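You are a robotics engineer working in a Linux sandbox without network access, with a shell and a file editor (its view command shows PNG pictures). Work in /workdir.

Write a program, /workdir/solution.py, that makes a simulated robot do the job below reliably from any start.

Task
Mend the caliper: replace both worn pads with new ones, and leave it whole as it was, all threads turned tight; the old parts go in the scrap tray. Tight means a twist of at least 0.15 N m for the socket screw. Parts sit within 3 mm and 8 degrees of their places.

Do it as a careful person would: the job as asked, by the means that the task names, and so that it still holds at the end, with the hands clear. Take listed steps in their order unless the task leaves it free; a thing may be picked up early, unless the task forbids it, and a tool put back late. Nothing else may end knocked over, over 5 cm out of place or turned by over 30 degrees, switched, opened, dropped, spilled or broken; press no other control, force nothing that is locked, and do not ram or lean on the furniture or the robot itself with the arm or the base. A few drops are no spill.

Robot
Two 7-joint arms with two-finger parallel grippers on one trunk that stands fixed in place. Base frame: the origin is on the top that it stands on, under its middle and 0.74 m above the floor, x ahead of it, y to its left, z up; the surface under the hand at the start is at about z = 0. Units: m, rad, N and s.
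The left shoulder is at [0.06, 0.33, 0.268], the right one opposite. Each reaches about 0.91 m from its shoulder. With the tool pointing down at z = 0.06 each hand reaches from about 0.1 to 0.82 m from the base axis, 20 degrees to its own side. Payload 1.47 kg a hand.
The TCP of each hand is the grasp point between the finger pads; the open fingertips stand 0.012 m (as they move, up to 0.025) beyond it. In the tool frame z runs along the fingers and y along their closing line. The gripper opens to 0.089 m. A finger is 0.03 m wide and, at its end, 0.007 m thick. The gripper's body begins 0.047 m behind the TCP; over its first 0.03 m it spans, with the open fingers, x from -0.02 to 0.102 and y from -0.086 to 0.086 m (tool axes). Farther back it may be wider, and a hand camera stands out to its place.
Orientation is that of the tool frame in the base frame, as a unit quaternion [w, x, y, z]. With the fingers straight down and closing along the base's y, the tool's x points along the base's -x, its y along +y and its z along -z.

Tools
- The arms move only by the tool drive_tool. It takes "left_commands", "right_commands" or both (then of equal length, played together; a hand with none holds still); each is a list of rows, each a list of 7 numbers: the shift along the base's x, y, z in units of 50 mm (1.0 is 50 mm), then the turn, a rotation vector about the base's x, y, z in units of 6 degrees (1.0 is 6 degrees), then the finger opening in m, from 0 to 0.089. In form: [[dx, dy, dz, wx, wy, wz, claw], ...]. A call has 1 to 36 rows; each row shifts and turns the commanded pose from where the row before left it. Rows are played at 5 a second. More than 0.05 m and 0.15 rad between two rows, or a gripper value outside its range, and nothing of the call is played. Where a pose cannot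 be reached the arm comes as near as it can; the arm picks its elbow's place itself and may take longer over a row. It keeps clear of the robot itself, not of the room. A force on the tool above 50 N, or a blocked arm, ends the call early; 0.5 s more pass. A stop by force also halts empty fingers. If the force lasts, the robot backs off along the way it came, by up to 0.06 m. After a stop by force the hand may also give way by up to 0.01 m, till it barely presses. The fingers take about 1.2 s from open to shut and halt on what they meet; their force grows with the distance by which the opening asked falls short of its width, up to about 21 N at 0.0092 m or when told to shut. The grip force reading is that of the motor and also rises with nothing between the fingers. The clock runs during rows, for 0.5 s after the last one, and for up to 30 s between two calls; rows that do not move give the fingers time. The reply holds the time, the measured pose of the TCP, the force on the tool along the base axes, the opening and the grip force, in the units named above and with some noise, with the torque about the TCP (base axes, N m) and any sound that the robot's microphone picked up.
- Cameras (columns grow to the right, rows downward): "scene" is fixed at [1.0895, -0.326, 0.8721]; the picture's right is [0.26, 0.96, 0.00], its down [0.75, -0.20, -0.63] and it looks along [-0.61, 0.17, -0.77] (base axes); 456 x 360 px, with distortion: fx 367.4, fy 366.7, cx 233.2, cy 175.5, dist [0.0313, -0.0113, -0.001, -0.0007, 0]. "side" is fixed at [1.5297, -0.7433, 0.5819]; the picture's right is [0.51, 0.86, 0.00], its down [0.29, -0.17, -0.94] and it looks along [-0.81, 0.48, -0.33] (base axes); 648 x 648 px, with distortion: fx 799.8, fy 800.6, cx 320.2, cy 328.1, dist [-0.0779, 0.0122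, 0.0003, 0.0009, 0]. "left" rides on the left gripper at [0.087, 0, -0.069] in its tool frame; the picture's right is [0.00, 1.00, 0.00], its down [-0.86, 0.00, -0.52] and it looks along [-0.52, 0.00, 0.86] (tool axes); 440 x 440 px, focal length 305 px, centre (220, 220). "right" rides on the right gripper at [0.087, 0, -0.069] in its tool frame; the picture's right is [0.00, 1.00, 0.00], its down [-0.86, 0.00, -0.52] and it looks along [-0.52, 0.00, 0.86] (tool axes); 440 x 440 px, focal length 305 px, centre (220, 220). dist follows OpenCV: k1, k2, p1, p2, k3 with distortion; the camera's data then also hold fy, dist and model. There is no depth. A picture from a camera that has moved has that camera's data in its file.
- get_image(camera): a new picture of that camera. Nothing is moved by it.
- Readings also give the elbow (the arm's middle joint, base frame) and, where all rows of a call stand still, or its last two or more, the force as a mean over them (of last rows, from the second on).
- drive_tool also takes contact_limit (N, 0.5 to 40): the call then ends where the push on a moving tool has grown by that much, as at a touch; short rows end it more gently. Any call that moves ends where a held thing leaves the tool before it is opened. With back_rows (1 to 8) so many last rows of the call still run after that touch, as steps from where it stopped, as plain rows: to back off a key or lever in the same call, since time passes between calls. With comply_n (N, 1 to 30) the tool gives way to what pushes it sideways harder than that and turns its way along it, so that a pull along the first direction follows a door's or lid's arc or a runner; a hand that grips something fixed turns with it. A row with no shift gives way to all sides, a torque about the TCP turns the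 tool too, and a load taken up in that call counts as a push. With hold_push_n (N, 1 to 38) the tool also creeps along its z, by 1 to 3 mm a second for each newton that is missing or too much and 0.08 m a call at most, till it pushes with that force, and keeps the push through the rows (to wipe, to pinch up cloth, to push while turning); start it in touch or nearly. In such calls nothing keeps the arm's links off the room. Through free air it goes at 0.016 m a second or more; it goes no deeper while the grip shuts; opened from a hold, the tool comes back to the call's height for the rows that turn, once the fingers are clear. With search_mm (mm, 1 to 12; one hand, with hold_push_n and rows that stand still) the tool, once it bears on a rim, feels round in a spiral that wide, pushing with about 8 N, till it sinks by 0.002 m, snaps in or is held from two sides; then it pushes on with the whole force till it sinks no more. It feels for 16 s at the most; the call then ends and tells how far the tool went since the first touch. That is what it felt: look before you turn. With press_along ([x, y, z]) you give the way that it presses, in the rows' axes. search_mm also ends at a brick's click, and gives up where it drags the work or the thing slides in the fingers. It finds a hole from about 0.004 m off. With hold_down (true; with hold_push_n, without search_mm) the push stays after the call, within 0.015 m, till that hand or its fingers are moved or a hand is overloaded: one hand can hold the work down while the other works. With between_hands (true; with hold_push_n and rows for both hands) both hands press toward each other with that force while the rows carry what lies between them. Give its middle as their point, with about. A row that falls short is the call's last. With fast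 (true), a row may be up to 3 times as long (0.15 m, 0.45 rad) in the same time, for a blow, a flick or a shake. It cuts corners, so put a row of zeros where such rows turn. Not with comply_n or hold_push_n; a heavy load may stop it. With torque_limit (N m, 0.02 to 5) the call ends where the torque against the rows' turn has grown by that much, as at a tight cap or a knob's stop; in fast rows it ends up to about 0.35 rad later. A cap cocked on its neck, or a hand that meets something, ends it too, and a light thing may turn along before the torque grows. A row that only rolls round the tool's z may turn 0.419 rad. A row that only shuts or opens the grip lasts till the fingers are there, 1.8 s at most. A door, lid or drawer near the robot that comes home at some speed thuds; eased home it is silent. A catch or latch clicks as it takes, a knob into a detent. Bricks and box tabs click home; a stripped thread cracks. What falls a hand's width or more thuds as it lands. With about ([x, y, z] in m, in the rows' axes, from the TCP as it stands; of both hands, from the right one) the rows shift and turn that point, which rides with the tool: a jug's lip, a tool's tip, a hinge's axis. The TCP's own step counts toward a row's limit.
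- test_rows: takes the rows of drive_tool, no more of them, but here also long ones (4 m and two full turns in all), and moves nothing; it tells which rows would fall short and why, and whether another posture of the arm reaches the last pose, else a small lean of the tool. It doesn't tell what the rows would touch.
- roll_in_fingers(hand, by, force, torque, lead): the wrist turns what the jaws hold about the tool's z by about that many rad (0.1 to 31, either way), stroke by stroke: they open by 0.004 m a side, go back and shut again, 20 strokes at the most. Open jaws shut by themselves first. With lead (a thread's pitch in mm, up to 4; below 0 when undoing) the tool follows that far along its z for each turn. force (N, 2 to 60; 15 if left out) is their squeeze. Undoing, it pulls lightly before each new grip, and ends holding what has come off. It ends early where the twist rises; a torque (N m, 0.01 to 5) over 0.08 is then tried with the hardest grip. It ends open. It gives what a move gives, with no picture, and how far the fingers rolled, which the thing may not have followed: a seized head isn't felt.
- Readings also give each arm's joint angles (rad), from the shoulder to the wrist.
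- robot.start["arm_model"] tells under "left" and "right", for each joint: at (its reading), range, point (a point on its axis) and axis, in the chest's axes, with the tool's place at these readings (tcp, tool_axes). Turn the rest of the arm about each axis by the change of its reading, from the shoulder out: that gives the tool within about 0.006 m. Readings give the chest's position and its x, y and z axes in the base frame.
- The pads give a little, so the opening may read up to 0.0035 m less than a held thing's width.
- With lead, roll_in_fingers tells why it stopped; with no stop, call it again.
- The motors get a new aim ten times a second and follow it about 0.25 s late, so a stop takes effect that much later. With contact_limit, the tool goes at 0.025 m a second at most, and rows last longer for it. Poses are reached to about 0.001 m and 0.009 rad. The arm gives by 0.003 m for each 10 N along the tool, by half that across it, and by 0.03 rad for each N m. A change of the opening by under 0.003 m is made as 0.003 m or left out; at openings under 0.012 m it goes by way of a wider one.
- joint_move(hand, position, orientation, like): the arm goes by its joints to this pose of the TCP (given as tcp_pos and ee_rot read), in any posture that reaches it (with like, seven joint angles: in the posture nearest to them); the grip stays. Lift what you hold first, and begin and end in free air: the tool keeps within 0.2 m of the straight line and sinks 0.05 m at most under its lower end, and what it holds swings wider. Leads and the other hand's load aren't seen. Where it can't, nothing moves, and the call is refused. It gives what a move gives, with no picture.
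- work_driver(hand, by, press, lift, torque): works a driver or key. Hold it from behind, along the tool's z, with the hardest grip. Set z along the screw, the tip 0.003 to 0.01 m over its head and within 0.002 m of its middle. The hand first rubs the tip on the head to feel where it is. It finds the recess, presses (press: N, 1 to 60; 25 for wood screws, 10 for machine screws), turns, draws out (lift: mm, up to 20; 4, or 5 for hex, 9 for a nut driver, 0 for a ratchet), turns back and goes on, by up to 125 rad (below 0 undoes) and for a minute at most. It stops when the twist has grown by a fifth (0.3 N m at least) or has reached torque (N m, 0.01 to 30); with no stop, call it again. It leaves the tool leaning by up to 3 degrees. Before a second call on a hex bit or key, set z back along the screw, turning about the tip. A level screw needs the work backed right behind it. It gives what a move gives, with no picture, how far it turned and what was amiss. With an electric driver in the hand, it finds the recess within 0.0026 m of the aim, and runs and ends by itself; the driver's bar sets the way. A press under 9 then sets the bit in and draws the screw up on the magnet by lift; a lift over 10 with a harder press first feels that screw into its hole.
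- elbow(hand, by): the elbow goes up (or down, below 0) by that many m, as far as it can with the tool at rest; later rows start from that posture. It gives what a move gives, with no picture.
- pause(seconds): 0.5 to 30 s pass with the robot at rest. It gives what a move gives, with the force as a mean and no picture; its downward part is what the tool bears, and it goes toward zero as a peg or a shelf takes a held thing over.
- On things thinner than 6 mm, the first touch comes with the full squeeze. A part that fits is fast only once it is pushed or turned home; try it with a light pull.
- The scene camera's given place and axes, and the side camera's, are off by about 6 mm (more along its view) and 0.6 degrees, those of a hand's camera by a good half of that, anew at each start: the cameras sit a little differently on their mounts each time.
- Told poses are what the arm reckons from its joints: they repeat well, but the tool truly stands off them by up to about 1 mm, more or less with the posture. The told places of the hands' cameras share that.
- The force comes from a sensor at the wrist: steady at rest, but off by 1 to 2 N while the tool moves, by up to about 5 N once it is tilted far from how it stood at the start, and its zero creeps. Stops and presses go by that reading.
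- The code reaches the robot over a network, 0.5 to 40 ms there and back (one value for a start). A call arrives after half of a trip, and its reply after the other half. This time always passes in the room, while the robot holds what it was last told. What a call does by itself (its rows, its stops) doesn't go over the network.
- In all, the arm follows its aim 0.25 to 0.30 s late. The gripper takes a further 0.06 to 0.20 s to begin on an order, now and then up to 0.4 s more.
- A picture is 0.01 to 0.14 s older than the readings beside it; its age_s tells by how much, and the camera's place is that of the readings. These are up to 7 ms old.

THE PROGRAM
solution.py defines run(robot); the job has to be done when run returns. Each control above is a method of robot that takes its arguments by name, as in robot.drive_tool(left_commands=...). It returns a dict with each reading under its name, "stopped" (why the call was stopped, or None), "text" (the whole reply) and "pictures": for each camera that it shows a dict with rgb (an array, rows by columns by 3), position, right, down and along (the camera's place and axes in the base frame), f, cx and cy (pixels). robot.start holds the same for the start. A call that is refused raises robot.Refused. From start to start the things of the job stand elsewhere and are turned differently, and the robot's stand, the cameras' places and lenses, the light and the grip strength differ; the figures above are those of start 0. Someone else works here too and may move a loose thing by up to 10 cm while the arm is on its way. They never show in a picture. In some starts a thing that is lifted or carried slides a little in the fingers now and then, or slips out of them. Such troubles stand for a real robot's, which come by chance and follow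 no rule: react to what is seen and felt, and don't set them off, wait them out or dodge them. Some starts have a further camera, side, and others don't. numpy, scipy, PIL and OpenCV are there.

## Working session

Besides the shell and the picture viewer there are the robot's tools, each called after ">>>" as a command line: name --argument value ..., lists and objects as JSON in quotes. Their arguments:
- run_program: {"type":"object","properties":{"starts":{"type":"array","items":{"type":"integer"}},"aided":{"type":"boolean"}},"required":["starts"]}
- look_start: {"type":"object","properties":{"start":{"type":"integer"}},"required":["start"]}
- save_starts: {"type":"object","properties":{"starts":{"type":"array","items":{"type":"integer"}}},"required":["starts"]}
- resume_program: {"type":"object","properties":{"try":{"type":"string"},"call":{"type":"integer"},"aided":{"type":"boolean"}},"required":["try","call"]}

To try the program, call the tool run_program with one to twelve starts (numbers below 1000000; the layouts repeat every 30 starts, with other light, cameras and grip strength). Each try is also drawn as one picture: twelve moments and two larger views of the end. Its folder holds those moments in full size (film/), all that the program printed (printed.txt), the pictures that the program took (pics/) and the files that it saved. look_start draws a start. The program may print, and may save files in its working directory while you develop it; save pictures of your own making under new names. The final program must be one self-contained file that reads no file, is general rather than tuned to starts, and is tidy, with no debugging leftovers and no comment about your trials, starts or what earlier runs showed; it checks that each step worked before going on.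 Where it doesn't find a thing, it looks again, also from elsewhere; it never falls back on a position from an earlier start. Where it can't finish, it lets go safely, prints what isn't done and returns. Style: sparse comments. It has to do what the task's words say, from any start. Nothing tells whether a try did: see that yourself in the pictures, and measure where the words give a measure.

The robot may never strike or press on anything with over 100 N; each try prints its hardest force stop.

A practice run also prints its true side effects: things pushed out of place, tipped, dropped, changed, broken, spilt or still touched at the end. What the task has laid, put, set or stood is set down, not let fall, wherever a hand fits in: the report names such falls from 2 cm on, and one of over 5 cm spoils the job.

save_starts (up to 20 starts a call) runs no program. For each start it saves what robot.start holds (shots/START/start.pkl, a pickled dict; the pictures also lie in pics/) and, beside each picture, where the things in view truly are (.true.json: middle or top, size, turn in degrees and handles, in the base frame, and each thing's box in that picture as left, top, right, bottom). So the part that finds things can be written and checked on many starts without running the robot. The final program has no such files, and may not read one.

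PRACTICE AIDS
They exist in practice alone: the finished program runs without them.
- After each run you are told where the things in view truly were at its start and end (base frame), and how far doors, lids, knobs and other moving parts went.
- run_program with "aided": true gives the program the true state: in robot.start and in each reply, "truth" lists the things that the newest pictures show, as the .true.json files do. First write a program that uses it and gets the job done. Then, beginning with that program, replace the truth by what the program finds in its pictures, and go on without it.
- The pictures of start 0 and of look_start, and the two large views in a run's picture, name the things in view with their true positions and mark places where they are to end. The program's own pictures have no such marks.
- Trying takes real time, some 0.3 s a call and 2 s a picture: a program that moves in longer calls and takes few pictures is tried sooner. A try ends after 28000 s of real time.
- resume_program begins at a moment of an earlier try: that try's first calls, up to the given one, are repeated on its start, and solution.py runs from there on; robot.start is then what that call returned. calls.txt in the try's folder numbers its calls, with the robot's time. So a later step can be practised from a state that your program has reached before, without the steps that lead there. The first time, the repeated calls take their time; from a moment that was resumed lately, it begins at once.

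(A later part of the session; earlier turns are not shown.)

```bash
cd /workdir && cat src/10_head.py src/20_shapes.py src/40_arm.py
```

```text
"""Replaces both brake pads of a caliper: screws, bar, springs and pads out, then all back in."""
import copy
import itertools
from collections import namedtuple
from contextlib import suppress
from functools import cache, cached_property, partial

import cv2
import numpy as np
from scipy.optimize import least_squares
from scipy.spatial.transform import Rotation

X, Y, Z = np.eye(3)
MM = 0.001
rad = np.radians
norm = np.linalg.norm


# ---------------------------------------------------------------- poses

def turn(vector):
    return cv2.Rodrigues(np.asarray(vector, float))[0]


def turn_of(R):
    return cv2.Rodrigues(np.ascontiguousarray(R[:3, :3]))[0].ravel()


def pose(p=(0, 0, 0), R=None):
    T = np.eye(4)
    T[:3, 3] = p
    if R is not None:
        T[:3, :3] = R
    return T


def spin(vector):
    return pose(R=turn(vector))


def flat(x, y, yaw, z=0.0):
    return pose((x, y, z), turn(Z * yaw))


def inv(T):
    return pose(-T[:3, :3].T @ T[:3, 3], T[:3, :3].T)


def at(T, points):
    return np.asarray(points, float) @ T[:3, :3].T + T[:3, 3]


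def yaw_of(T):
    return np.arctan2(T[1, 0], T[0, 0])


def wrap(angle):
    return (angle + np.pi) % (2 * np.pi) - np.pi


def nudged(T, twist):
    """T shifted by twist[:3] and turned by twist[3:] about its own origin, in the outer axes."""
    return pose(T[:3, 3] + twist[:3], turn(twist[3:]) @ T[:3, :3])


def gap_between(A, B):
    return np.r_[B[:3, 3] - A[:3, 3], turn_of(B[:3, :3] @ A[:3, :3].T)]


def raised(T, height):
    return pose(Z * height) @ T


def upright(T):
    return T[2, 2] > np.cos(rad(12))


DOWN = np.diag([-1.0, 1.0, -1.0, 1.0])
CORNERS = np.array(list(itertools.product((-1, 1), repeat=3)))


def box(x0, x1, y0, y1, z0, z1):
    """A box from its bounds in mm, as (pose of its middle, half sizes)."""
    lo, hi = np.array([x0, y0, z0]) * MM, np.array([x1, y1, z1]) * MM
    return pose((lo + hi) / 2), np.abs(hi - lo) / 2


def placed(T, boxes):
    return [(T @ B, half) for B, half in boxes]


def grown(boxes, margin):
    return [(B, half + margin) for B, half in boxes]


def in_boxes(boxes, points):
    """The points in each box's own frame (box, axis, point), and the boxes' half sizes."""
    frames, halves = (np.array(column) for column in zip(*boxes))
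    back = frames[:, :3, :3].transpose(0, 2, 1)
    return back @ np.transpose(points) - back @ frames[:, :3, 3:], halves[..., None]


def clearance(balls, boxes):
    """The least gap between any of the balls (x, y, z, radius) and any of the boxes."""
    points, halves = in_boxes(boxes, balls[:, :3])
    d = np.abs(points) - halves
    return (norm(np.maximum(d, 0), axis=1) + np.minimum(d.max(1), 0) - balls[:, 3]).min()


def hidden(eye, points, boxes):
    """Which points lie behind one of the boxes, seen from eye."""
    local, halves = in_boxes(boxes, np.vstack([eye, points]))
    eye, rays = local[..., :1], local[..., 1:] - local[..., :1] + 1e-12
    halves = np.maximum(halves - 0.6 * MM, 0.1 * MM)
    a, b = (-halves - eye) / rays, (halves - eye) / rays
    near, far = np.minimum(a, b).max(1), np.maximum(a, b).min(1)
    return ((near < far) & (near < 1) & (far > 0)).any(0)


# ---------------------------------------------------------------- shapes (mm)

def line(a, b, count, aside=0.0):
    """Points on a straight edge, each with the edge's direction and how far aside it shows, from wherever it is seen."""
    a, b = np.array(a, float), np.array(b, float)
    along = (b - a) / norm(b - a)
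    return np.c_[np.linspace(a + 1.2 * along, b - 1.2 * along, count), np.tile(np.r_[along, aside], (count, 1))]


def rod(bottom, top, radius, count):
    return np.vstack([line((0, 0, bottom), (0, 0, top), count, aside) for aside in (-radius, radius)])


def outline(corners, counts):
    return np.vstack([line(a, b, n) for a, b, n in zip(corners, corners[1:], counts) if n])


def frame(x, y, z, nx, ny):
    return outline([(-x, -y, z), (x, -y, z), (x, y, z), (-x, y, z), (-x, -y, z)], (nx, ny, nx, ny))


def ring(x, y, z, radius, count=16):
    c, s = np.cos(np.arange(count) * 2 * np.pi / count), np.sin(np.arange(count) * 2 * np.pi / count)
    return np.c_[x + radius * c, y + radius * s, z + 0 * c, -s, c, 0 * c, 0 * c]


def mirrored(axes, *edges):
    edges = np.vstack(edges)
    for axis in axes:
        edges = np.vstack([edges, edges * (1 - 2 * (np.arange(7) % 3 == 'xy'.index(axis)))])
    return edges


def twinned(axes, *blocks):
    blocks = list(blocks)
    for k in (2 * 'xy'.index(axis) for axis in axes):
        blocks += [b[:k] + (-b[k + 1], -b[k]) + b[k + 2:] for b in blocks if b[k] != -b[k + 1]]
    return blocks


# bounds of hue (degrees), saturation and brightness against the bench's
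TINTS = {
    'red': ((-8, 10), (0.42, 2), (0.15, 9)),
    'orange': ((13, 26), (0.55, 2), (0.5, 9)),
    'yellow': ((38, 56), (0.45, 2), (0.6, 9)),
    'wood': ((25, 37), (0.3, 0.65), (0.3, 9)),
    'brown': ((11, 25), (0.42, 0.75), (0.15, 1.05)),
    'blue': ((212, 240), (0.35, 2), (0.12, 9)),
    'slate': ((195, 235), (0.08, 0.4), (0.15, 0.8)),
    'black': ((-99, 399), (-1, 0.3), (-1, 0.62)),
    'white': ((-99, 399), (-1, 0.14), (1.1, 9)),
}
TINT = {name: k for k, name in enumerate(TINTS)}


class Shape:
    """Boxes for clearance and hiding, sharp edges for fitting and coloured dots for searching."""

    def __init__(self, blocks, edges, pitch=8.0):
        self.boxes = [box(*b[:6]) for b in blocks]
        self.edges = np.vstack(edges) * [MM, MM, MM, 1, 1, 1, MM]
        self.corners = np.vstack([at(B, CORNERS * half) for B, half in self.boxes])
        self.middle = (self.corners.min(0) + self.corners.max(0)) / 2
        dots = [np.zeros((0, 4))]
        for b in (b for b in blocks if len(b) > 6):
            lo, hi = np.array(b[0:6:2], float), np.array(b[1:6:2], float)
            counts = np.maximum(np.round((hi - lo) / pitch), 1).astype(int)
            grid = [l + (h - l) * (np.arange(n) + 0.5) / n for l, h, n in zip(lo, hi, counts)]
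            for axis, bound in itertools.product(range(3), (lo, hi)):
                face = grid[:axis] + [[bound[axis]]] + grid[axis + 1:]
                dots.append(list(itertools.product(*face, [TINT[b[6]]])))
        dots = np.vstack(dots)
        self.dots, self.tints = dots[:, :3] * MM, dots[:, 3].astype(int)

    def joined(self, other, T):
        """This shape with another one standing at T in it."""
        both = copy.copy(self)
        both.boxes = self.boxes + placed(T, other.boxes)
        moved = np.c_[at(T, other.edges[:, :3]), other.edges[:, 3:6] @ T[:3, :3].T, other.edges[:, 6]]
        both.edges = np.vstack([self.edges, moved])
        both.dots, both.tints = np.vstack([self.dots, at(T, other.dots)]), np.r_[self.tints, other.tints]
        return both

    def resting(self, T):
        """The pose, turned like T, in which it touches the bench with its middle over the origin."""
        T = pose(R=T[:3, :3]) @ pose(-self.middle)
        return raised(T, -at(T, self.corners)[:, 2].min())

    def lying(self, angle):
        """The resting pose in which it is tipped by that many degrees about its longer level axis."""
        return self.resting(spin((X, Y)[np.ptp(self.corners[:, :2], axis=0).argmax()] * rad(angle)))


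def pad_shape(tint, lining):
    """Origin under the middle of the back plate; the lining faces +y."""
    plate = outline([(0, 2.5, 68), (15, 2.5, 68), (15, 2.5, 52), (52, 2.5, 52), (52, 2.5, 0), (0, 2.5, 0)],
                    (5, 4, 10, 12, 10))
    return Shape(
        [(-52, 52, -2.5, 2.5, 0, 52, tint), (-15, 15, -2.5, 2.5, 52, 68, tint), (-42, 42, 2.5, lining, 3, 49)],
        [mirrored('xy', plate),
         mirrored('x', outline([(1, lining, 49), (42.2, lining, 49), (42.2, lining, 3), (1, lining, 3)], (8, 6, 4)))], 5.0)


# x runs along the pads and y along the bar; the origin is on the bench
CALIPER = Shape(
    twinned('xy', (-127, 127, -80, 80, 0, 6, 'slate'), (-96, 96, -58, 58, 6, 36, 'slate'),
            (-81, 81, 30, 49, 30, 84.5, 'red'), (55, 81, -30, 30, 30, 84.5, 'red'),
            (20, 52, 49, 68, 42, 74, 'red'), (-17, 17, 45, 76, 45, 108.8, 'red'),
            (14, 17, 45, 76, 108.8, 114.6), (-17, 17, 73, 76, 108.8, 114.6),
            (43.2, 54.6, -20.3, 20.3, 40, 85.3), (-43, 43, -9, 9, 30, 72), (66, 76, 33, 43, 84, 100)),
    [mirrored('x', outline([(43.2, -20.3, 85.3), (54.6, -20.3, 85.3), (54.6, 20.3, 85.3), (43.2, 20.3, 85.3),
                            (43.2, -20.3, 85.3)], (5, 14, 5, 14)), line((81.7, -36, 84.1), (81.7, 36, 84.1), 16)),
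     mirrored('xy', line((20, 49.5, 84.1), (68, 49.5, 84.1), 10), line((17, 46, 114.6), (17, 74, 114.6), 10)),
     mirrored('y', line((-50, 29.7, 85.1), (50, 29.7, 85.1), 20), line((-13, 76, 114.6), (13, 76, 114.6), 10),
              ring(0, 58, 108.8, 4.7))], 14.0)
BAR = Shape(
    twinned('y', (-12, 12, -71, 71, 0, 11.3, 'black'), (-12, 12, -32, 32, 11.3, 19.5, 'black'),
            (-12, 12, 32, 37, 11.3, 15.4)),
    [mirrored('xy', outline([(0, 32.1, 19.5), (12, 32.1, 19.5), (12, 0, 19.5)], (4, 10)),
              outline([(0, 42, 11.3), (12, 42, 11.3), (12, 71, 11.3), (0, 71, 11.3)], (4, 8, 4)),
              outline([(12, 0, 0), (12, 71, 0), (0, 71, 0)], (12, 4)))])
SCREW = Shape(
    [(-4.6, 4.6, -4.6, 4.6, 0, 8), (-1, 1, -6.4, 6.4, 0, 8), (-2.8, 2.8, -2.8, 2.8, -20, 0)],
    [ring(0, 0, 8, 6.4, 20), ring(0, 0, 0, 6.4, 12), rod(0, 8, 6.4, 3), rod(-20, 0, 3.9, 8)])
SPRING = Shape(
    twinned('x', (-17.6, 17.6, -5.2, 5.2, 0, 18), (17.6, 40, -6.6, 6.6, -0.4, 1.2)),
    [frame(17.6, 5.25, 18, 10, 4), mirrored('y', line((-17, 5.25, 0), (17, 5.25, 0), 6)),
     mirrored('xy', outline([(17.6, 5.25, 18), (17.6, 5.25, 1.2), (17.6, 6.6, 1.2), (40.1, 6.6, 1.2), (40.1, 0, 1.2)],
                            (5, 0, 7, 3)))])
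WORN_PAD, NEW_PAD = pad_shape('brown', 7.5), pad_shape('blue', 13.8)
# origin at the tip; the handle lies along x
KEY = Shape(
    [(-34.5, 34.5, -5, 5, 79, 90), (-31, 31, -8.8, 8.8, 79, 90, 'yellow'), (-31, 31, -5, 5, 75, 95, 'yellow'),
     (-2.6, 2.6, -2.6, 2.6, 0, 75)],
    [frame(31.3, 5.05, 95, 18, 6), rod(1, 60, 3.25, 14),
     mirrored('y', line((-31, 9, 90.4), (31, 9, 90.4), 16), line((-31, 9, 78.7), (31, 9, 78.7), 10),
              line((-31, 5, 74.6), (31, 5, 74.6), 10), line((-2.3, 1.95, 0), (2.3, 1.95, 0), 12)),
     mirrored('x', line((35, -5, 90.4), (35, 5, 90.4), 6), line((35, -5, 78.7), (35, 5, 78.7), 6),
              line((1.95, -2.3, 0), (1.95, 2.3, 0), 12))], 6.0)
HOLDER = Shape(
    [(-65.8, 65.8, -24.9, 24.9, 0, 35.8, 'wood')],
    [frame(65.9, 25, 35.8, 20, 10), frame(65.9, 25, 0, 12, 6),
     ring(-35, 0, 35.8, 5.1, 12), ring(11.4, 0, 35.8, 5.4, 12), ring(47.2, 0, 35.8, 5.4, 12)], 12.0)
RACK = Shape(
    twinned('xy', (-66, 66, 34.7, 48, 0, 25.8, 'wood'), (-66, 66, -14.7, 14.7, 0, 25.8, 'wood'),
            (54.3, 66, 14.7, 34.7, 0, 25.8, 'wood'), (-66, 66, -48, 48, 0, 5.8)),
    [frame(66.1, 48.1, 25.8, 20, 16), frame(66.1, 48.1, 0, 12, 10),
     mirrored('y', frame(54.3, 10, 25.8, 14, 5) + [0, 24.7, 0, 0, 0, 0, 0])], 12.0)
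TRAY = Shape(
    twinned('xy', (-85, 85, -85, 85, 0, 4, 'orange'), (-85, 85, 80, 85, 4, 30, 'orange'),
            (80, 85, -80, 80, 4, 30, 'orange')),
    [frame(85, 85, 30, 20, 20), frame(85, 85, 0, 12, 12)], 22.0)
BOARD = Shape(
    [(-210, 210, 0, 4, 0, 302), (-190, -115, 0, 0, 158, 178, 'red'), (-75, 25, 0, 0, 25, 52, 'red'),
     (72, 88, 0, 0, 25, 95, 'red'), (165, 180, 0, 0, 25, 95, 'red'), (30, 200, 0, 0, 275, 295, 'white'),
     (-200, 200, 0, 0, 132, 148, 'white'), (42, 66, 0, 0, 10, 120, 'white'), (186, 206, 0, 0, 10, 120, 'white')],
    [outline([(-210, 0, 0), (210, 0, 0), (210, 0, 302), (-210, 0, 302), (-210, 0, 0)], (30, 24, 30, 24))], 14.0)
LEAFLET = Shape([(-210, 210, -92, 96, 0, 2), (-3, 3, -20, 80, 0, 120)],
                [line((-210, -92, 0), (210, -92, 0), 2)]).joined(
    BOARD, pose((0, -0.096, 0.003), turn(X * -0.524)))

BAR_SEAT = pose((0, 0, 0.109))
SCREWS_IN_BAR = [pose((0, s * 0.058, 0.011)) for s in (-1, 1)]
SCREW_SEATS = [raised(BAR_SEAT @ T, 0.0075) for T in SCREWS_IN_BAR]
LOOSE_HEADS = [box(*b) for b in twinned('y', (-8, 8, 50, 66, 11, 30))]
SPRING_SEATS = [pose((0, s * 0.0241, 0.09)) for s in (-1, 1)]
PAD_SEATS = [flat(0, -0.0243, 0, 0.038), flat(0, 0.0243, np.pi, 0.038)]
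NEW_PAD_SEATS = [T @ pose(Y * -0.4 * MM) for T in PAD_SEATS]
PADS_IN_RACK = [pose((0, s * 0.0247 - 0.00625, 0.0058), turn(X * -0.075)) for s in (-1, 1)]
KEY_IN_HOLDER = flat(-0.035, 0, np.pi / 2, 0.006)

# ---------------------------------------------------------------- the arm

class Trouble(Exception):
    """A step did not work."""


class Stuck(Trouble):
    """A part does not come out of its place."""


class Unturned(Trouble):
    """A screw does not follow the key."""


OPEN = 0.089
BENCH = box(-500, 1500, -1200, 1200, -100, 0)
TRUNK = [box(-55, 55, -55, 55, 0, 150), box(-70, 25, -25, 25, 150, 500), box(-140, 0, -25, 25, 500, 1000)]
ARM_BASES = [box(-10, 130, 260, 400, 0, 330), box(-10, 130, -400, -260, 0, 330)]
OTHER_ARM = {'right': box(-40, 200, 240, 900, 0, 750), 'left': box(-40, 200, -900, -240, 0, 750)}


def tip_at(opening):
    """How far the fingertips stand beyond the TCP."""
    return np.interp(opening, (0.025, 0.04, 0.06, 0.075, 0.089), (0.0253, 0.0243, 0.0214, 0.0177, 0.0125))


@cache
def hand_balls(opening):
    """Balls that fill the fingers, the gripper's body and the camera, in the tool frame."""
    side, tip = opening / 2 / MM, tip_at(opening) / MM
    finger = [(x, side + 3.3, tip - up, 3.2) for x in (-11.7, -6, 0, 6, 11.7) for up in (3.2, 8, 13)]
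    finger += [(x, side + 6, tip - up, 6) for x in (-9, 0, 9) for up in (21, 29, 37)]
    finger += [(x, side + y, tip - up, r) for x in (-6, 6) for y, up, r in ((10, 46, 10), (17, 54, 10), (24, 62, 11))]
    finger += [(0, side / 2 + 32, -60, 20), (0, 25, -85, 32)]
    body = [(-8, 0, -64, 15), (10, 0, -64, 15), (28, 0, -64, 15),
            (0, 0, -125, 52), (0, 0, -175, 47), (83, 0, -82, 30), (60, 0, -110, 28)]
    return np.array(finger + [(x, -y, z, r) for x, y, z, r in finger] + body) * MM


def finger_boxes(opening):
    side, tip = opening / 2 / MM, tip_at(opening) / MM
    blocks = twinned('y', (-17, 17, side - 1.5, side + 9, tip - 45, tip + 1.5),
                     (-17, 17, side, side + 14, tip - 45, tip - 13), (-18, 18, side - 6, side + 40, -80, tip - 37))
    return [box(*b) for b in blocks]


def balls_at(T, balls):
    return np.c_[at(T, balls[:, :3]), balls[:, 3]]


class Arm:
    """One arm: its readings, its kinematics and its moves."""

    def __init__(self, robot, side):
        self.robot, self.side = robot, side
        model = robot.start['arm_model'][side]
        chest = pose(robot.start['chest position'], np.transpose(robot.start['chest axes']))
        self.zero, self.limits = np.array(model['at']), np.array(model['range'])
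        self.points, self.axes = at(chest, model['point']), np.array(model['axis']) @ chest[:3, :3].T
        self.axes /= norm(self.axes, axis=1, keepdims=True)
        self.shoulder = self.points[1]
        self.mount = np.eye(4)
        self.note(robot.start)
        self.home, self.aim, self.claw = self.pose, self.pose, OPEN

    def note(self, reply):
        def reading(name):
            return np.array(reply[f'{self.side}_{name}'], float)

        self.pose = pose(reading('tcp_pos'), Rotation.from_quat(np.roll(reading('ee_rot'), -1)).as_matrix())
        self.joints, self.opening = reading('joint angles'), float(reading('opening'))
        self.force = reading('mean force' if f'{self.side}_mean force' in reply else 'wrist_force')
        self.moment = reading('moment')
        self.stopped = reply['stopped']
        return reply

    def chain(self, joints):
        """The tool's pose and each joint's point and axis at these angles."""
        T, points, axes = np.eye(4), [], []
        for point, axis, angle in zip(self.points, self.axes, joints - self.zero):
            points.append(T[:3, :3] @ point + T[:3, 3])
            axes.append(T[:3, :3] @ axis)
            R = turn(axis * angle)
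            T = T @ pose(point - R @ point, R)
        return T @ self.home, np.array(points), np.array(axes)

    def posture(self, T, seed=None, roll=2.7, pull=0.0):
        """Joint angles for the pose T with room to every limit, or None: those next to seed, or with the elbow up."""
        wrist = at(T, -0.247 * Z) - self.shoulder
        if norm(wrist) > 0.73:
            return None
        if seed is None:
            heading = np.arctan2(wrist[1], wrist[0]) * self.axes[0, 2]
            for bend in (0.8, -0.9):
                seed = np.array([heading, 2 * norm(wrist) - 0.8, 0, 3.4 - 2.8 * norm(wrist), 0, bend, 0])
                own, _, axes = self.chain(seed)
                seed[6] = yaw_of(inv(own) @ T) * (axes[6] @ own[:3, 2])
                joints = self.posture(T, seed, roll, 0.01)
                if joints is not None:
                    break
            return joints
        joints = np.array(seed, float)
        for _ in range(30):
            own, points, axes = self.chain(joints)
            miss = gap_between(own, T) * [1, 1, 1, 0.3, 0.3, 0.3]
            J = np.vstack([np.cross(axes, own[:3, 3] - points).T, 0.3 * axes.T, pull * np.eye(7)[2]])
            step = np.linalg.solve(J.T @ J + 1e-5 * np.eye(7), J.T @ np.r_[miss, -pull * joints[2]])
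            joints += step / max(1, norm(step) / 0.5)
            if norm(step) < 0.005:
                break
        joints[6] = wrap(joints[6])
        lo, hi = self.limits.T + [[0.06], [-0.06]]
        good = norm(miss) < 0.002 and (joints > lo).all() and (joints < hi).all()
        at_base = norm((points[4] - self.shoulder)[:2]) < 0.125 and points[4, 2] < self.shoulder[2]
        return joints if good and not at_base and abs(joints[6]) < roll and joints[3] > 0.7 else None

    def link_balls(self, joints):
        tool, points, axes = self.chain(joints)
        wrist, flange = points[4], at(tool, -0.247 * Z)
        root = wrist - axes[4] * (axes[4] @ (wrist - points[3]))
        bracket = self.shoulder - np.sign(self.shoulder[1]) * axes[1] * 0.085
        out = (points[2] - self.shoulder) * 0.42
        way = [bracket, bracket + out, self.shoulder + out, points[2], points[3], root, wrist, flange]
        radii = (0.05, 0.05, 0.051, 0.078, 0.07, 0.058, 0.066)
        return tool, np.array([np.r_[a + (b - a) * k / 4, r] for a, b, r in zip(way, way[1:], radii) for k in range(5)])

    def jump(self, T, joints, splits=3):
        """Goes by the joints to the pose T in the given posture; in two halves if that swings wide or is refused."""
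        middle = (self.joints + joints) / 2
        halfway = self.chain(middle)[0]
        if not splits or norm(halfway[:3, 3] - (self.pose + T)[:3, 3] / 2) < 0.17:
            quaternion = np.roll(Rotation.from_matrix(T[:3, :3]).as_quat(), 1)
            with suppress(self.robot.Refused):
                self.note(self.robot.joint_move(hand=self.side, position=T[:3, 3].tolist(),
                                                orientation=quaternion.tolist(), like=list(map(float, joints))))
                self.aim = self.pose if self.stopped else T
                return
            trace('refused', splits, self.joints, joints)
        if not splits:
            return self.follow([self.chain(between)[0] for between in np.linspace(self.joints, joints, 6)[1:-1]] + [T])
        self.jump(halfway, middle, splits - 1)
        if not self.stopped:
            self.jump(T, joints, splits - 1)

    def follow(self, poses):
        self.play([step for A, B in zip([self.aim] + poses, poses) for step in self.leg(A, B)])

    def play(self, steps, **options):
        """Plays steps, each a pose and an opening. True if nothing stopped them."""
        for first in range(0, len(steps), 36):
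            poses, claws = zip(*steps[first:first + 36])
            rows = [(gap_between(A, B) / np.repeat([0.05, rad(6)], 3)).tolist() + [float(claw)]
                    for A, B, claw in zip((self.aim,) + poses, poses, claws)]
            reply = self.note(self.robot.drive_tool(**{f'{self.side}_commands': rows}, **options))
            self.aim, self.claw = poses[-1], claws[-1]
            if self.stopped or 'out of reach' in reply['text']:
                self.aim = self.pose
                return False
        return True

    def leg(self, A, B, step=0.035, claw=None):
        """Steps on the straight way from A to B."""
        gap = gap_between(A, B)
        count = int(np.ceil(max(norm(gap[:3]) / step, norm(gap[3:]) / 0.14, 1e-6) - 1e-9))
        return [(nudged(A, gap * k / count), self.claw if claw is None else claw) for k in range(1, count + 1)]

    def roll(self, A, angle, step=0.4):
        """Steps that turn A about the upright through its TCP."""
        count = int(np.ceil(abs(angle) / step))
        return [(nudged(A, np.r_[0, 0, 0, 0, 0, angle * k / count]), self.claw) for k in range(1, count + 1)]

    def move(self, T, step=0.035, claw=None, **options):
        return self.play(self.leg(self.aim, T, step, claw), **options)

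    def grip(self, claw):
        return self.play([(self.aim, claw)] * 2)

    def rest(self):
        return self.play([(self.aim, self.claw)] * 3)

    def settle(self, T, point, within):
        """Trims the arm's pose until a point that rides with the tool is where T puts it."""
        for _ in range(4):
            miss = at(T, point) - at(self.pose, point)
            if norm(miss[:2]) < within or norm(miss) > 0.006:
                break
            trace('  settle', miss * 1000)
            self.aim = pose(at(self.pose, point) - at(self.aim, point)) @ self.aim
            self.play([(T, self.claw)] * 2)

    def view(self):
        picture = self.robot.get_image(camera=self.side)['pictures'][self.side]
        return View(picture, self.mount, placed(self.pose, finger_boxes(self.opening)))
```

```bash
cd /workdir && cat src/50_bench.py
```

```text
# ---------------------------------------------------------------- finding things and getting about

class Thing:
    def __init__(self, name, shape, T, base=None):
        self.name, self.shape, self.pose, self.base = name, shape, T, base
        self.lost, self.fell = False, False
        self.seats = [(base, inv(base.pose) @ T)] if base else []

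    def root(self):
        return self.base.root() if self.base else self


def filled(shape, part, seats):
    for T in seats:
        shape = shape.joined(part, T)
    return shape


# how each thing looks at the start: shape, then the tint, height and width of its boldest patch, and its symmetry
FIRST_LOOKS = {
    'caliper': (CALIPER.joined(filled(BAR, SCREW, SCREWS_IN_BAR), BAR_SEAT), 'red', 0.08, 0.16, 180),
    'leaflet': (LEAFLET, 'red', 0.1, 0.3, 360),
    'tray': (TRAY, 'orange', 0.01, 0.17, 90),
    'holder': (HOLDER.joined(KEY, KEY_IN_HOLDER), 'yellow', 0.092, 0.05, 360),
    'rack': (filled(RACK, NEW_PAD, PADS_IN_RACK), 'blue', 0.05, 0.09, 360),
}
CAMERA_IN_TOOL = pose((0.087, 0, -0.069), turn(Y * -0.545) @ turn(Z * np.pi / 2))


class Bench:
    """What is known of the things on the bench, and the ways to look at them and to move among them."""

    def __init__(self, robot):
        self.robot = robot
        self.arms = [Arm(robot, side) for side in ('left', 'right')]
        self.things, self.strays, self.far, self.near, self.shunned = {}, set(), [], [], []
        self.held, self.hold, self.grasp = None, None, None

    def add(self, name, shape, T, base=None):
        self.things[name] = Thing(name, shape, base.pose @ T if base else T, base)
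        return self.things[name]

    def shift(self, thing, T):
        """Gives a thing a new pose; what sits in it goes along."""
        for other in self.things.values():
            if other.base is thing:
                self.shift(other, T @ inv(thing.pose) @ other.pose)
        thing.pose = T

    def boxes(self, *skip):
        """The boxes of all things but those to skip, the held one where the hand has it."""
        if self.held:
            self.held.pose = self.arm.pose @ self.hold
        return [b for t in self.things.values() if t not in skip and not t.lost for b in placed(t.pose, t.shape.boxes)]

    def obstacles(self):
        leaflet, bar = self.things.get('leaflet'), self.things.get('bar')
        wide = placed(leaflet.pose, leaflet.shape.boxes) if leaflet else [box(215, 1100, -900, 900, 0, 270)]
        heads = placed(bar.pose, LOOSE_HEADS) if bar and not bar.base and bar is not self.held else []
        # a key that has slipped out may still stand in a screw
        standing = [b for t in self.things.values() if t.lost and t.shape is KEY for b in placed(t.pose, KEY.boxes)]
        return self.boxes(self.held, leaflet) + grown(wide, 0.008) + heads + grown(standing, 0.025) + [BENCH]

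    def gap(self, hands, links):
        """The least gap between balls of the hand or the arm and what stands around them."""
        around = self.obstacles() + TRUNK + [OTHER_ARM[self.arm.side]]
        return min(clearance(np.vstack([hands, links]), around), clearance(hands, ARM_BASES))

    def room(self, postures, opening, loaded=False):
        """The least gap round the arm in any of the postures."""
        hand = hand_balls(opening)
        if loaded and self.held:
            load = at(self.hold, self.held.shape.edges[::3, :3])
            hand = np.vstack([hand, np.c_[load, np.full(len(load), 0.004)]])
        tools, links = zip(*map(self.arm.link_balls, postures))
        return self.gap(np.vstack([balls_at(T, hand) for T in tools]), np.vstack(links))

    def stations(self, T, joints):
        """Poses over T, each with its posture, from which a swing may start or at which it may end."""
        found = [(0, T, joints)]
        inward = (self.arm.shoulder - T[:3, 3]) * [1, 1, 0]
        for rise in (0.04, 0.08, 0.13, 0.2, 0.29):
            for pull in (0, 0.4, 0.8):
                A = pose(Z * rise + inward / norm(inward) * rise * pull) @ T
                posture = self.arm.posture(A, joints, 3.0)
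                if posture is not None:
                    found.append((rise, A, posture))
                    break
        return found

    def path(self, A, first, B, last, straight):
        """Poses to pass and postures from A to B, by the joints or on the straight line. None if the arm can't follow."""
        postures = np.linspace(first, last, 16 if straight else 24)
        poses = [self.arm.chain(joints)[0] for joints in postures]
        if not straight:
            return ([A, B], postures) if min(T[2, 3] for T in poses) > min(A[2, 3], B[2, 3]) - 0.04 else None
        poses, postures = [pose(p, T[:3, :3]) for p, T in zip(np.linspace(A[:3, 3], B[:3, 3], 16), poses)], [first]
        for T in poses[1:]:
            postures.append(self.arm.posture(T, postures[-1], 3.05))
            if postures[-1] is None or abs(postures[-1][6] - postures[-2][6]) > 1:
                return None
        return [A] + poses[1:-1] + [B], np.vstack([postures, np.linspace(postures[-1], last, 5)[1:]])

    def route(self, T, opening):
        """A clear way from over the hand to over T: its poses and its last posture. None if there is none."""
        arm = self.arm
        goal = arm.posture(T, roll=2.9)
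        if goal is None or self.room([goal], opening) < -0.004:
            return None
        if np.abs(goal - arm.joints).max() < 0.3 and self.room(np.linspace(arm.joints, goal, 4)[1:], opening, True) > 0:
            return [arm.aim], None
        best = np.clip(self.room([arm.joints, goal], opening, True), -0.015, 0) - 0.002, None
        ways = itertools.product(self.stations(arm.aim, arm.joints), self.stations(T, goal), {False, bool(self.held)})
        for (_, A, first), (_, B, last), straight in sorted(ways, key=lambda way: way[0][0] + way[1][0] - 0.2 * way[2]):
            path = self.path(A, first, B, last, straight)
            if path:
                room = self.room(np.vstack([path[1], (arm.joints + first) / 2, (last + goal) / 2]), opening, True)
                if room > best[0] + 0.001:
                    best = room, (path[0], last)
                if room > 0.012:
                    break
        return best[1]

    def travel(self, T, claw=None, route=None):
        """Takes the hand to T through free air: up, across and down, and slowly if it carries something."""
        arm = self.arm
        route = route or self.route(T, max(arm.opening, claw or 0))
        if route is None:
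            self.shun(T, 'there is no clear way for the arm')
        poses, last = route
        if poses[0] is not arm.aim:
            arm.move(poses[0])
            self.check_move()
        trace('travel', bool(self.held), len(poses))
        if len(poses) > 2:
            arm.follow(poses[1:])
            self.check_move()
        if len(poses) == 2 or len(poses) > 2 and np.abs(arm.joints - last).max() > 0.12:
            arm.jump(poses[-1], last)
            self.check_move()
        if len(poses) > 1 and np.abs(arm.joints - last).max() > 0.12:
            goal = arm.posture(T, arm.joints, 3.05)
            trace('other posture', arm.joints, last, goal)
            if goal is None or self.room([goal], arm.opening) < -0.004:
                self.shun(T, 'the arm has come into an awkward posture')
        if not np.allclose(arm.aim, T) or claw not in (None, arm.claw):
            arm.move(T, claw=claw)
        self.check_move(T)

    def approach(self, T, by, claw=None):
        """Moves straight to T if that is close, else travels to the pose by first."""
        gap = gap_between(self.arm.aim, T)
        if norm(gap[:2]) > 0.04 or abs(gap[2]) > 0.07 or norm(gap[3:]) > 0.25:
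            self.travel(by, claw)
        if norm(gap_between(self.arm.aim, T) / spread_of(1, 1, 1, 1, 1, 1)) > 1:
            self.arm.move(T)
            self.check_move(T)

    def rise(self, height, step=0.035):
        """Takes the hand straight up to that height, if it is lower."""
        if height > self.arm.aim[2, 3]:
            self.arm.move(raised(self.arm.aim, height - self.arm.aim[2, 3]), step)
            self.check_move()

    def lose(self, part, reason):
        part.base, part.lost = None, True
        raise Trouble(f'the {part.name} {reason}')

    def check_hold(self):
        arm, part = self.arm, self.held
        if part and (arm.opening < max(self.grasp.width - 0.0045, MM) or 'left the tool' in (arm.stopped or '')):
            part.pose, part.fell, self.held = arm.pose @ self.hold, True, None
            self.lose(part, 'has slipped out of the fingers')

    def check_move(self, goal=None):
        arm = self.arm
        self.check_hold()
        if arm.stopped:
            self.shun(arm.pose if goal is None else goal, f'the arm was stopped: {arm.stopped}')
        if goal is not None and norm((arm.pose - goal)[:3, 3]) > 0.008:
            arm.aim = arm.pose
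            self.shun(goal, 'the arm fell short of its place')

    def shun(self, T, reason):
        """Gives up on a tool pose, so that the next plans prefer others."""
        self.shunned.append(T)
        raise Trouble(reason)

    def dislike(self, T):
        return 2 * sum(norm(gap_between(other, T) / spread_of(100, 100, 200, 25, 25, 25)) < 1 for other in self.shunned)

    def look(self, target, distance, avoid=()):
        """A picture of a point from that distance, from a bearing unlike those of the views to avoid."""
        choices = []
        for yaw, tilt in itertools.product(rad(np.arange(0, 360, 30)), rad((0, 15, 30, -15))):
            T = flat(0, 0, yaw) @ DOWN @ spin(Y * tilt)
            camera = T @ CAMERA_IN_TOOL
            T = pose(target - at(camera, np.array([0, -0.12, 1]) * distance)) @ T
            joints = self.arm.posture(T)
            if joints is not None:
                alike = sum(max(camera[:3, 0] @ view.camera[:3, 0], 0) for view in avoid)
                effort = 0.3 * np.abs(joints - self.arm.joints).max() + abs(tilt - 0.3) + self.dislike(T)
                choices.append((effort + 2 * alike, T, joints))
        for _, T, joints in sorted(choices, key=lambda choice: choice[0]):
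            route = self.room([joints], self.arm.opening, True) > 0.015 and self.route(T, self.arm.opening)
            if route:
                self.travel(T, route=route)
                return self.arm.view()
        return None

    def fixed_views(self):
        names = [name for name in self.robot.start['pictures'] if name not in ('left', 'right')]
        return [View(self.robot.get_image(camera=name)['pictures'][name]) for name in names]

    def guesses(self, name, views):
        """Poses on the bench that a thing may have, each with its score, the best first."""
        shape, tint, height, width, period = FIRST_LOOKS[name]
        step = max(0.009, width / 18)
        region = (self.things['caliper'].pose[:2, 3], 0.55) if self.things else ((0.6, 0), 0.8)
        found = []
        for x, y in likely_spots(views, tint, height, width, *region):
            _, T = scan(shape, yawed(flat(x, y, 0), np.arange(0, period, 12)),
                        grid(X, Y, max(0.045, width * 0.45), step), views, blur=step)
            found.append(scan(shape, yawed(T, np.arange(-9, 10, 3)), grid(X, Y, 0.016, 0.004), views, blur=0.006))
        return sorted(found, key=lambda pair: -pair[0])

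    def find_caliper(self):
        """Finds the caliper, picks the arm for it and parks the other one."""
        self.far = [View(picture) for picture in self.robot.start['pictures'].values()]
        for self.arm in self.arms:
            self.rise(0.42)
        score, T = self.guesses('caliper', self.far)[0]
        if score < 0.55:
            for self.arm in self.arms:
                self.far += filter(None, [self.look(np.array([0.45, self.arm.shoulder[1] * 0.8, 0]), 0.55)])
                self.park()
            self.far += self.fixed_views()
            score, T = self.guesses('caliper', self.far)[0]
        if score < 0.4:
            raise Trouble('the caliper is not to be seen')
        self.add('caliper', CALIPER, T)
        self.arm, worker = sorted(self.arms, key=lambda arm: -norm(arm.shoulder - T[:3, 3]))
        self.park()
        self.arm = worker

    def overviews(self):
        """Yields the sets of views to search in: first those at hand, then more from round the caliper."""
        for k, (x, y) in enumerate(((0, 0), (0.27, 0), (-0.27, 0), (0, 0.27), (0, -0.27), (0.3, 0.25), (-0.3, -0.25))):
            if k >= len(self.near):
                self.near.append(self.look(at(self.things['caliper'].pose, (x, y, 0)), 0.55, [*filter(None, self.near)]))
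                self.far += self.fixed_views() if k == 0 else []
            if k == len(self.near) - 1:
                yield [*filter(None, self.near)]
                yield [*filter(None, self.near)] + self.far

    def find_leaflet(self):
        for views in self.overviews():
            score, T = self.guesses('leaflet', views)[0]
            trace('leaflet', len(views), score, T[:2, 3], np.degrees(yaw_of(T)))
            if score > 0.6:
                return self.add('leaflet', LEAFLET, T)
        raise Trouble('the leaflet is not to be seen')

    def find(self, name):
        """Tries the likely places of a thing, each with a look from close by."""
        shape, tried = FIRST_LOOKS[name][0], []
        for views in self.overviews():
            for score, T in self.guesses(name, views):
                if score < 0.5 or any(norm(T[:3, 3] - other) < 0.05 for other in tried):
                    continue
                tried.append(T[:3, 3])
                view = self.look(T[:3, 3], 0.33)
                if view:
                    _, T = search(shape, yawed(T, np.arange(0, 360, 10)), [view], 0.06, self.boxes())
                    ways = [search(shape, [way], [view], 0.024, self.boxes())[1] for way in yawed(T, (0, 180))]
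                    fits = [sight(shape, way, view, STANDING, self.boxes()) for way in ways]
                    T, share = max(fits, key=lambda fit: fit[1])
                    trace('find', name, len(views), score, tried[-1], [round(float(f[1]), 2) for f in fits], T[:2, 3], np.degrees(yaw_of(T)))
                    if share > 0.55:
                        return self.add(name, shape, T)
        raise Trouble(f'the {name} is not to be seen')

    def park(self):
        side = np.sign(self.arm.shoulder[1])
        T = flat(0.2, side * 0.64, np.pi + side * 1.15, 0.45) @ DOWN
        if norm(self.arm.pose[:3, 3] - T[:3, 3]) > 0.2:
            self.arm.jump(T, self.arm.posture(T))
            self.check_move()

    def calibrate(self):
        """Finds how the hand camera sits on its mount, from views of the caliper all round."""
        caliper, arm = self.things['caliper'], self.arm
        heading = np.arctan2(*(caliper.pose[:3, 3] - arm.shoulder)[1::-1])
        for height in (0.24, 0.22):
            way = 1 if arm.joints[6] * arm.axes[6, 2] > 0 else -1
            poses = [pose(caliper.pose[:3, 3]) @ flat(0, 0, heading) @ flat(0, y, np.pi + way * angle, height) @ DOWN
                     for y, angle in ((-0.04, 2.1), (0.04, 0.7), (-0.04, -0.7), (0.04, -2.1))]
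            self.travel(poses[0])
            views = [arm.view()]
            for T in poses[1:]:
                steps = arm.roll(arm.aim, gap_between(arm.aim, T)[5])
                arm.play(steps + arm.leg(steps[-1][0], T) + [(T, arm.claw)])
                self.check_move()
                views.append(arm.view())
            result = mount_from(FIRST_LOOKS['caliper'][0], caliper.pose, views)
            if result:
                arm.mount, caliper.pose = result
                return
        raise Trouble('the hand camera could not be gauged')
```

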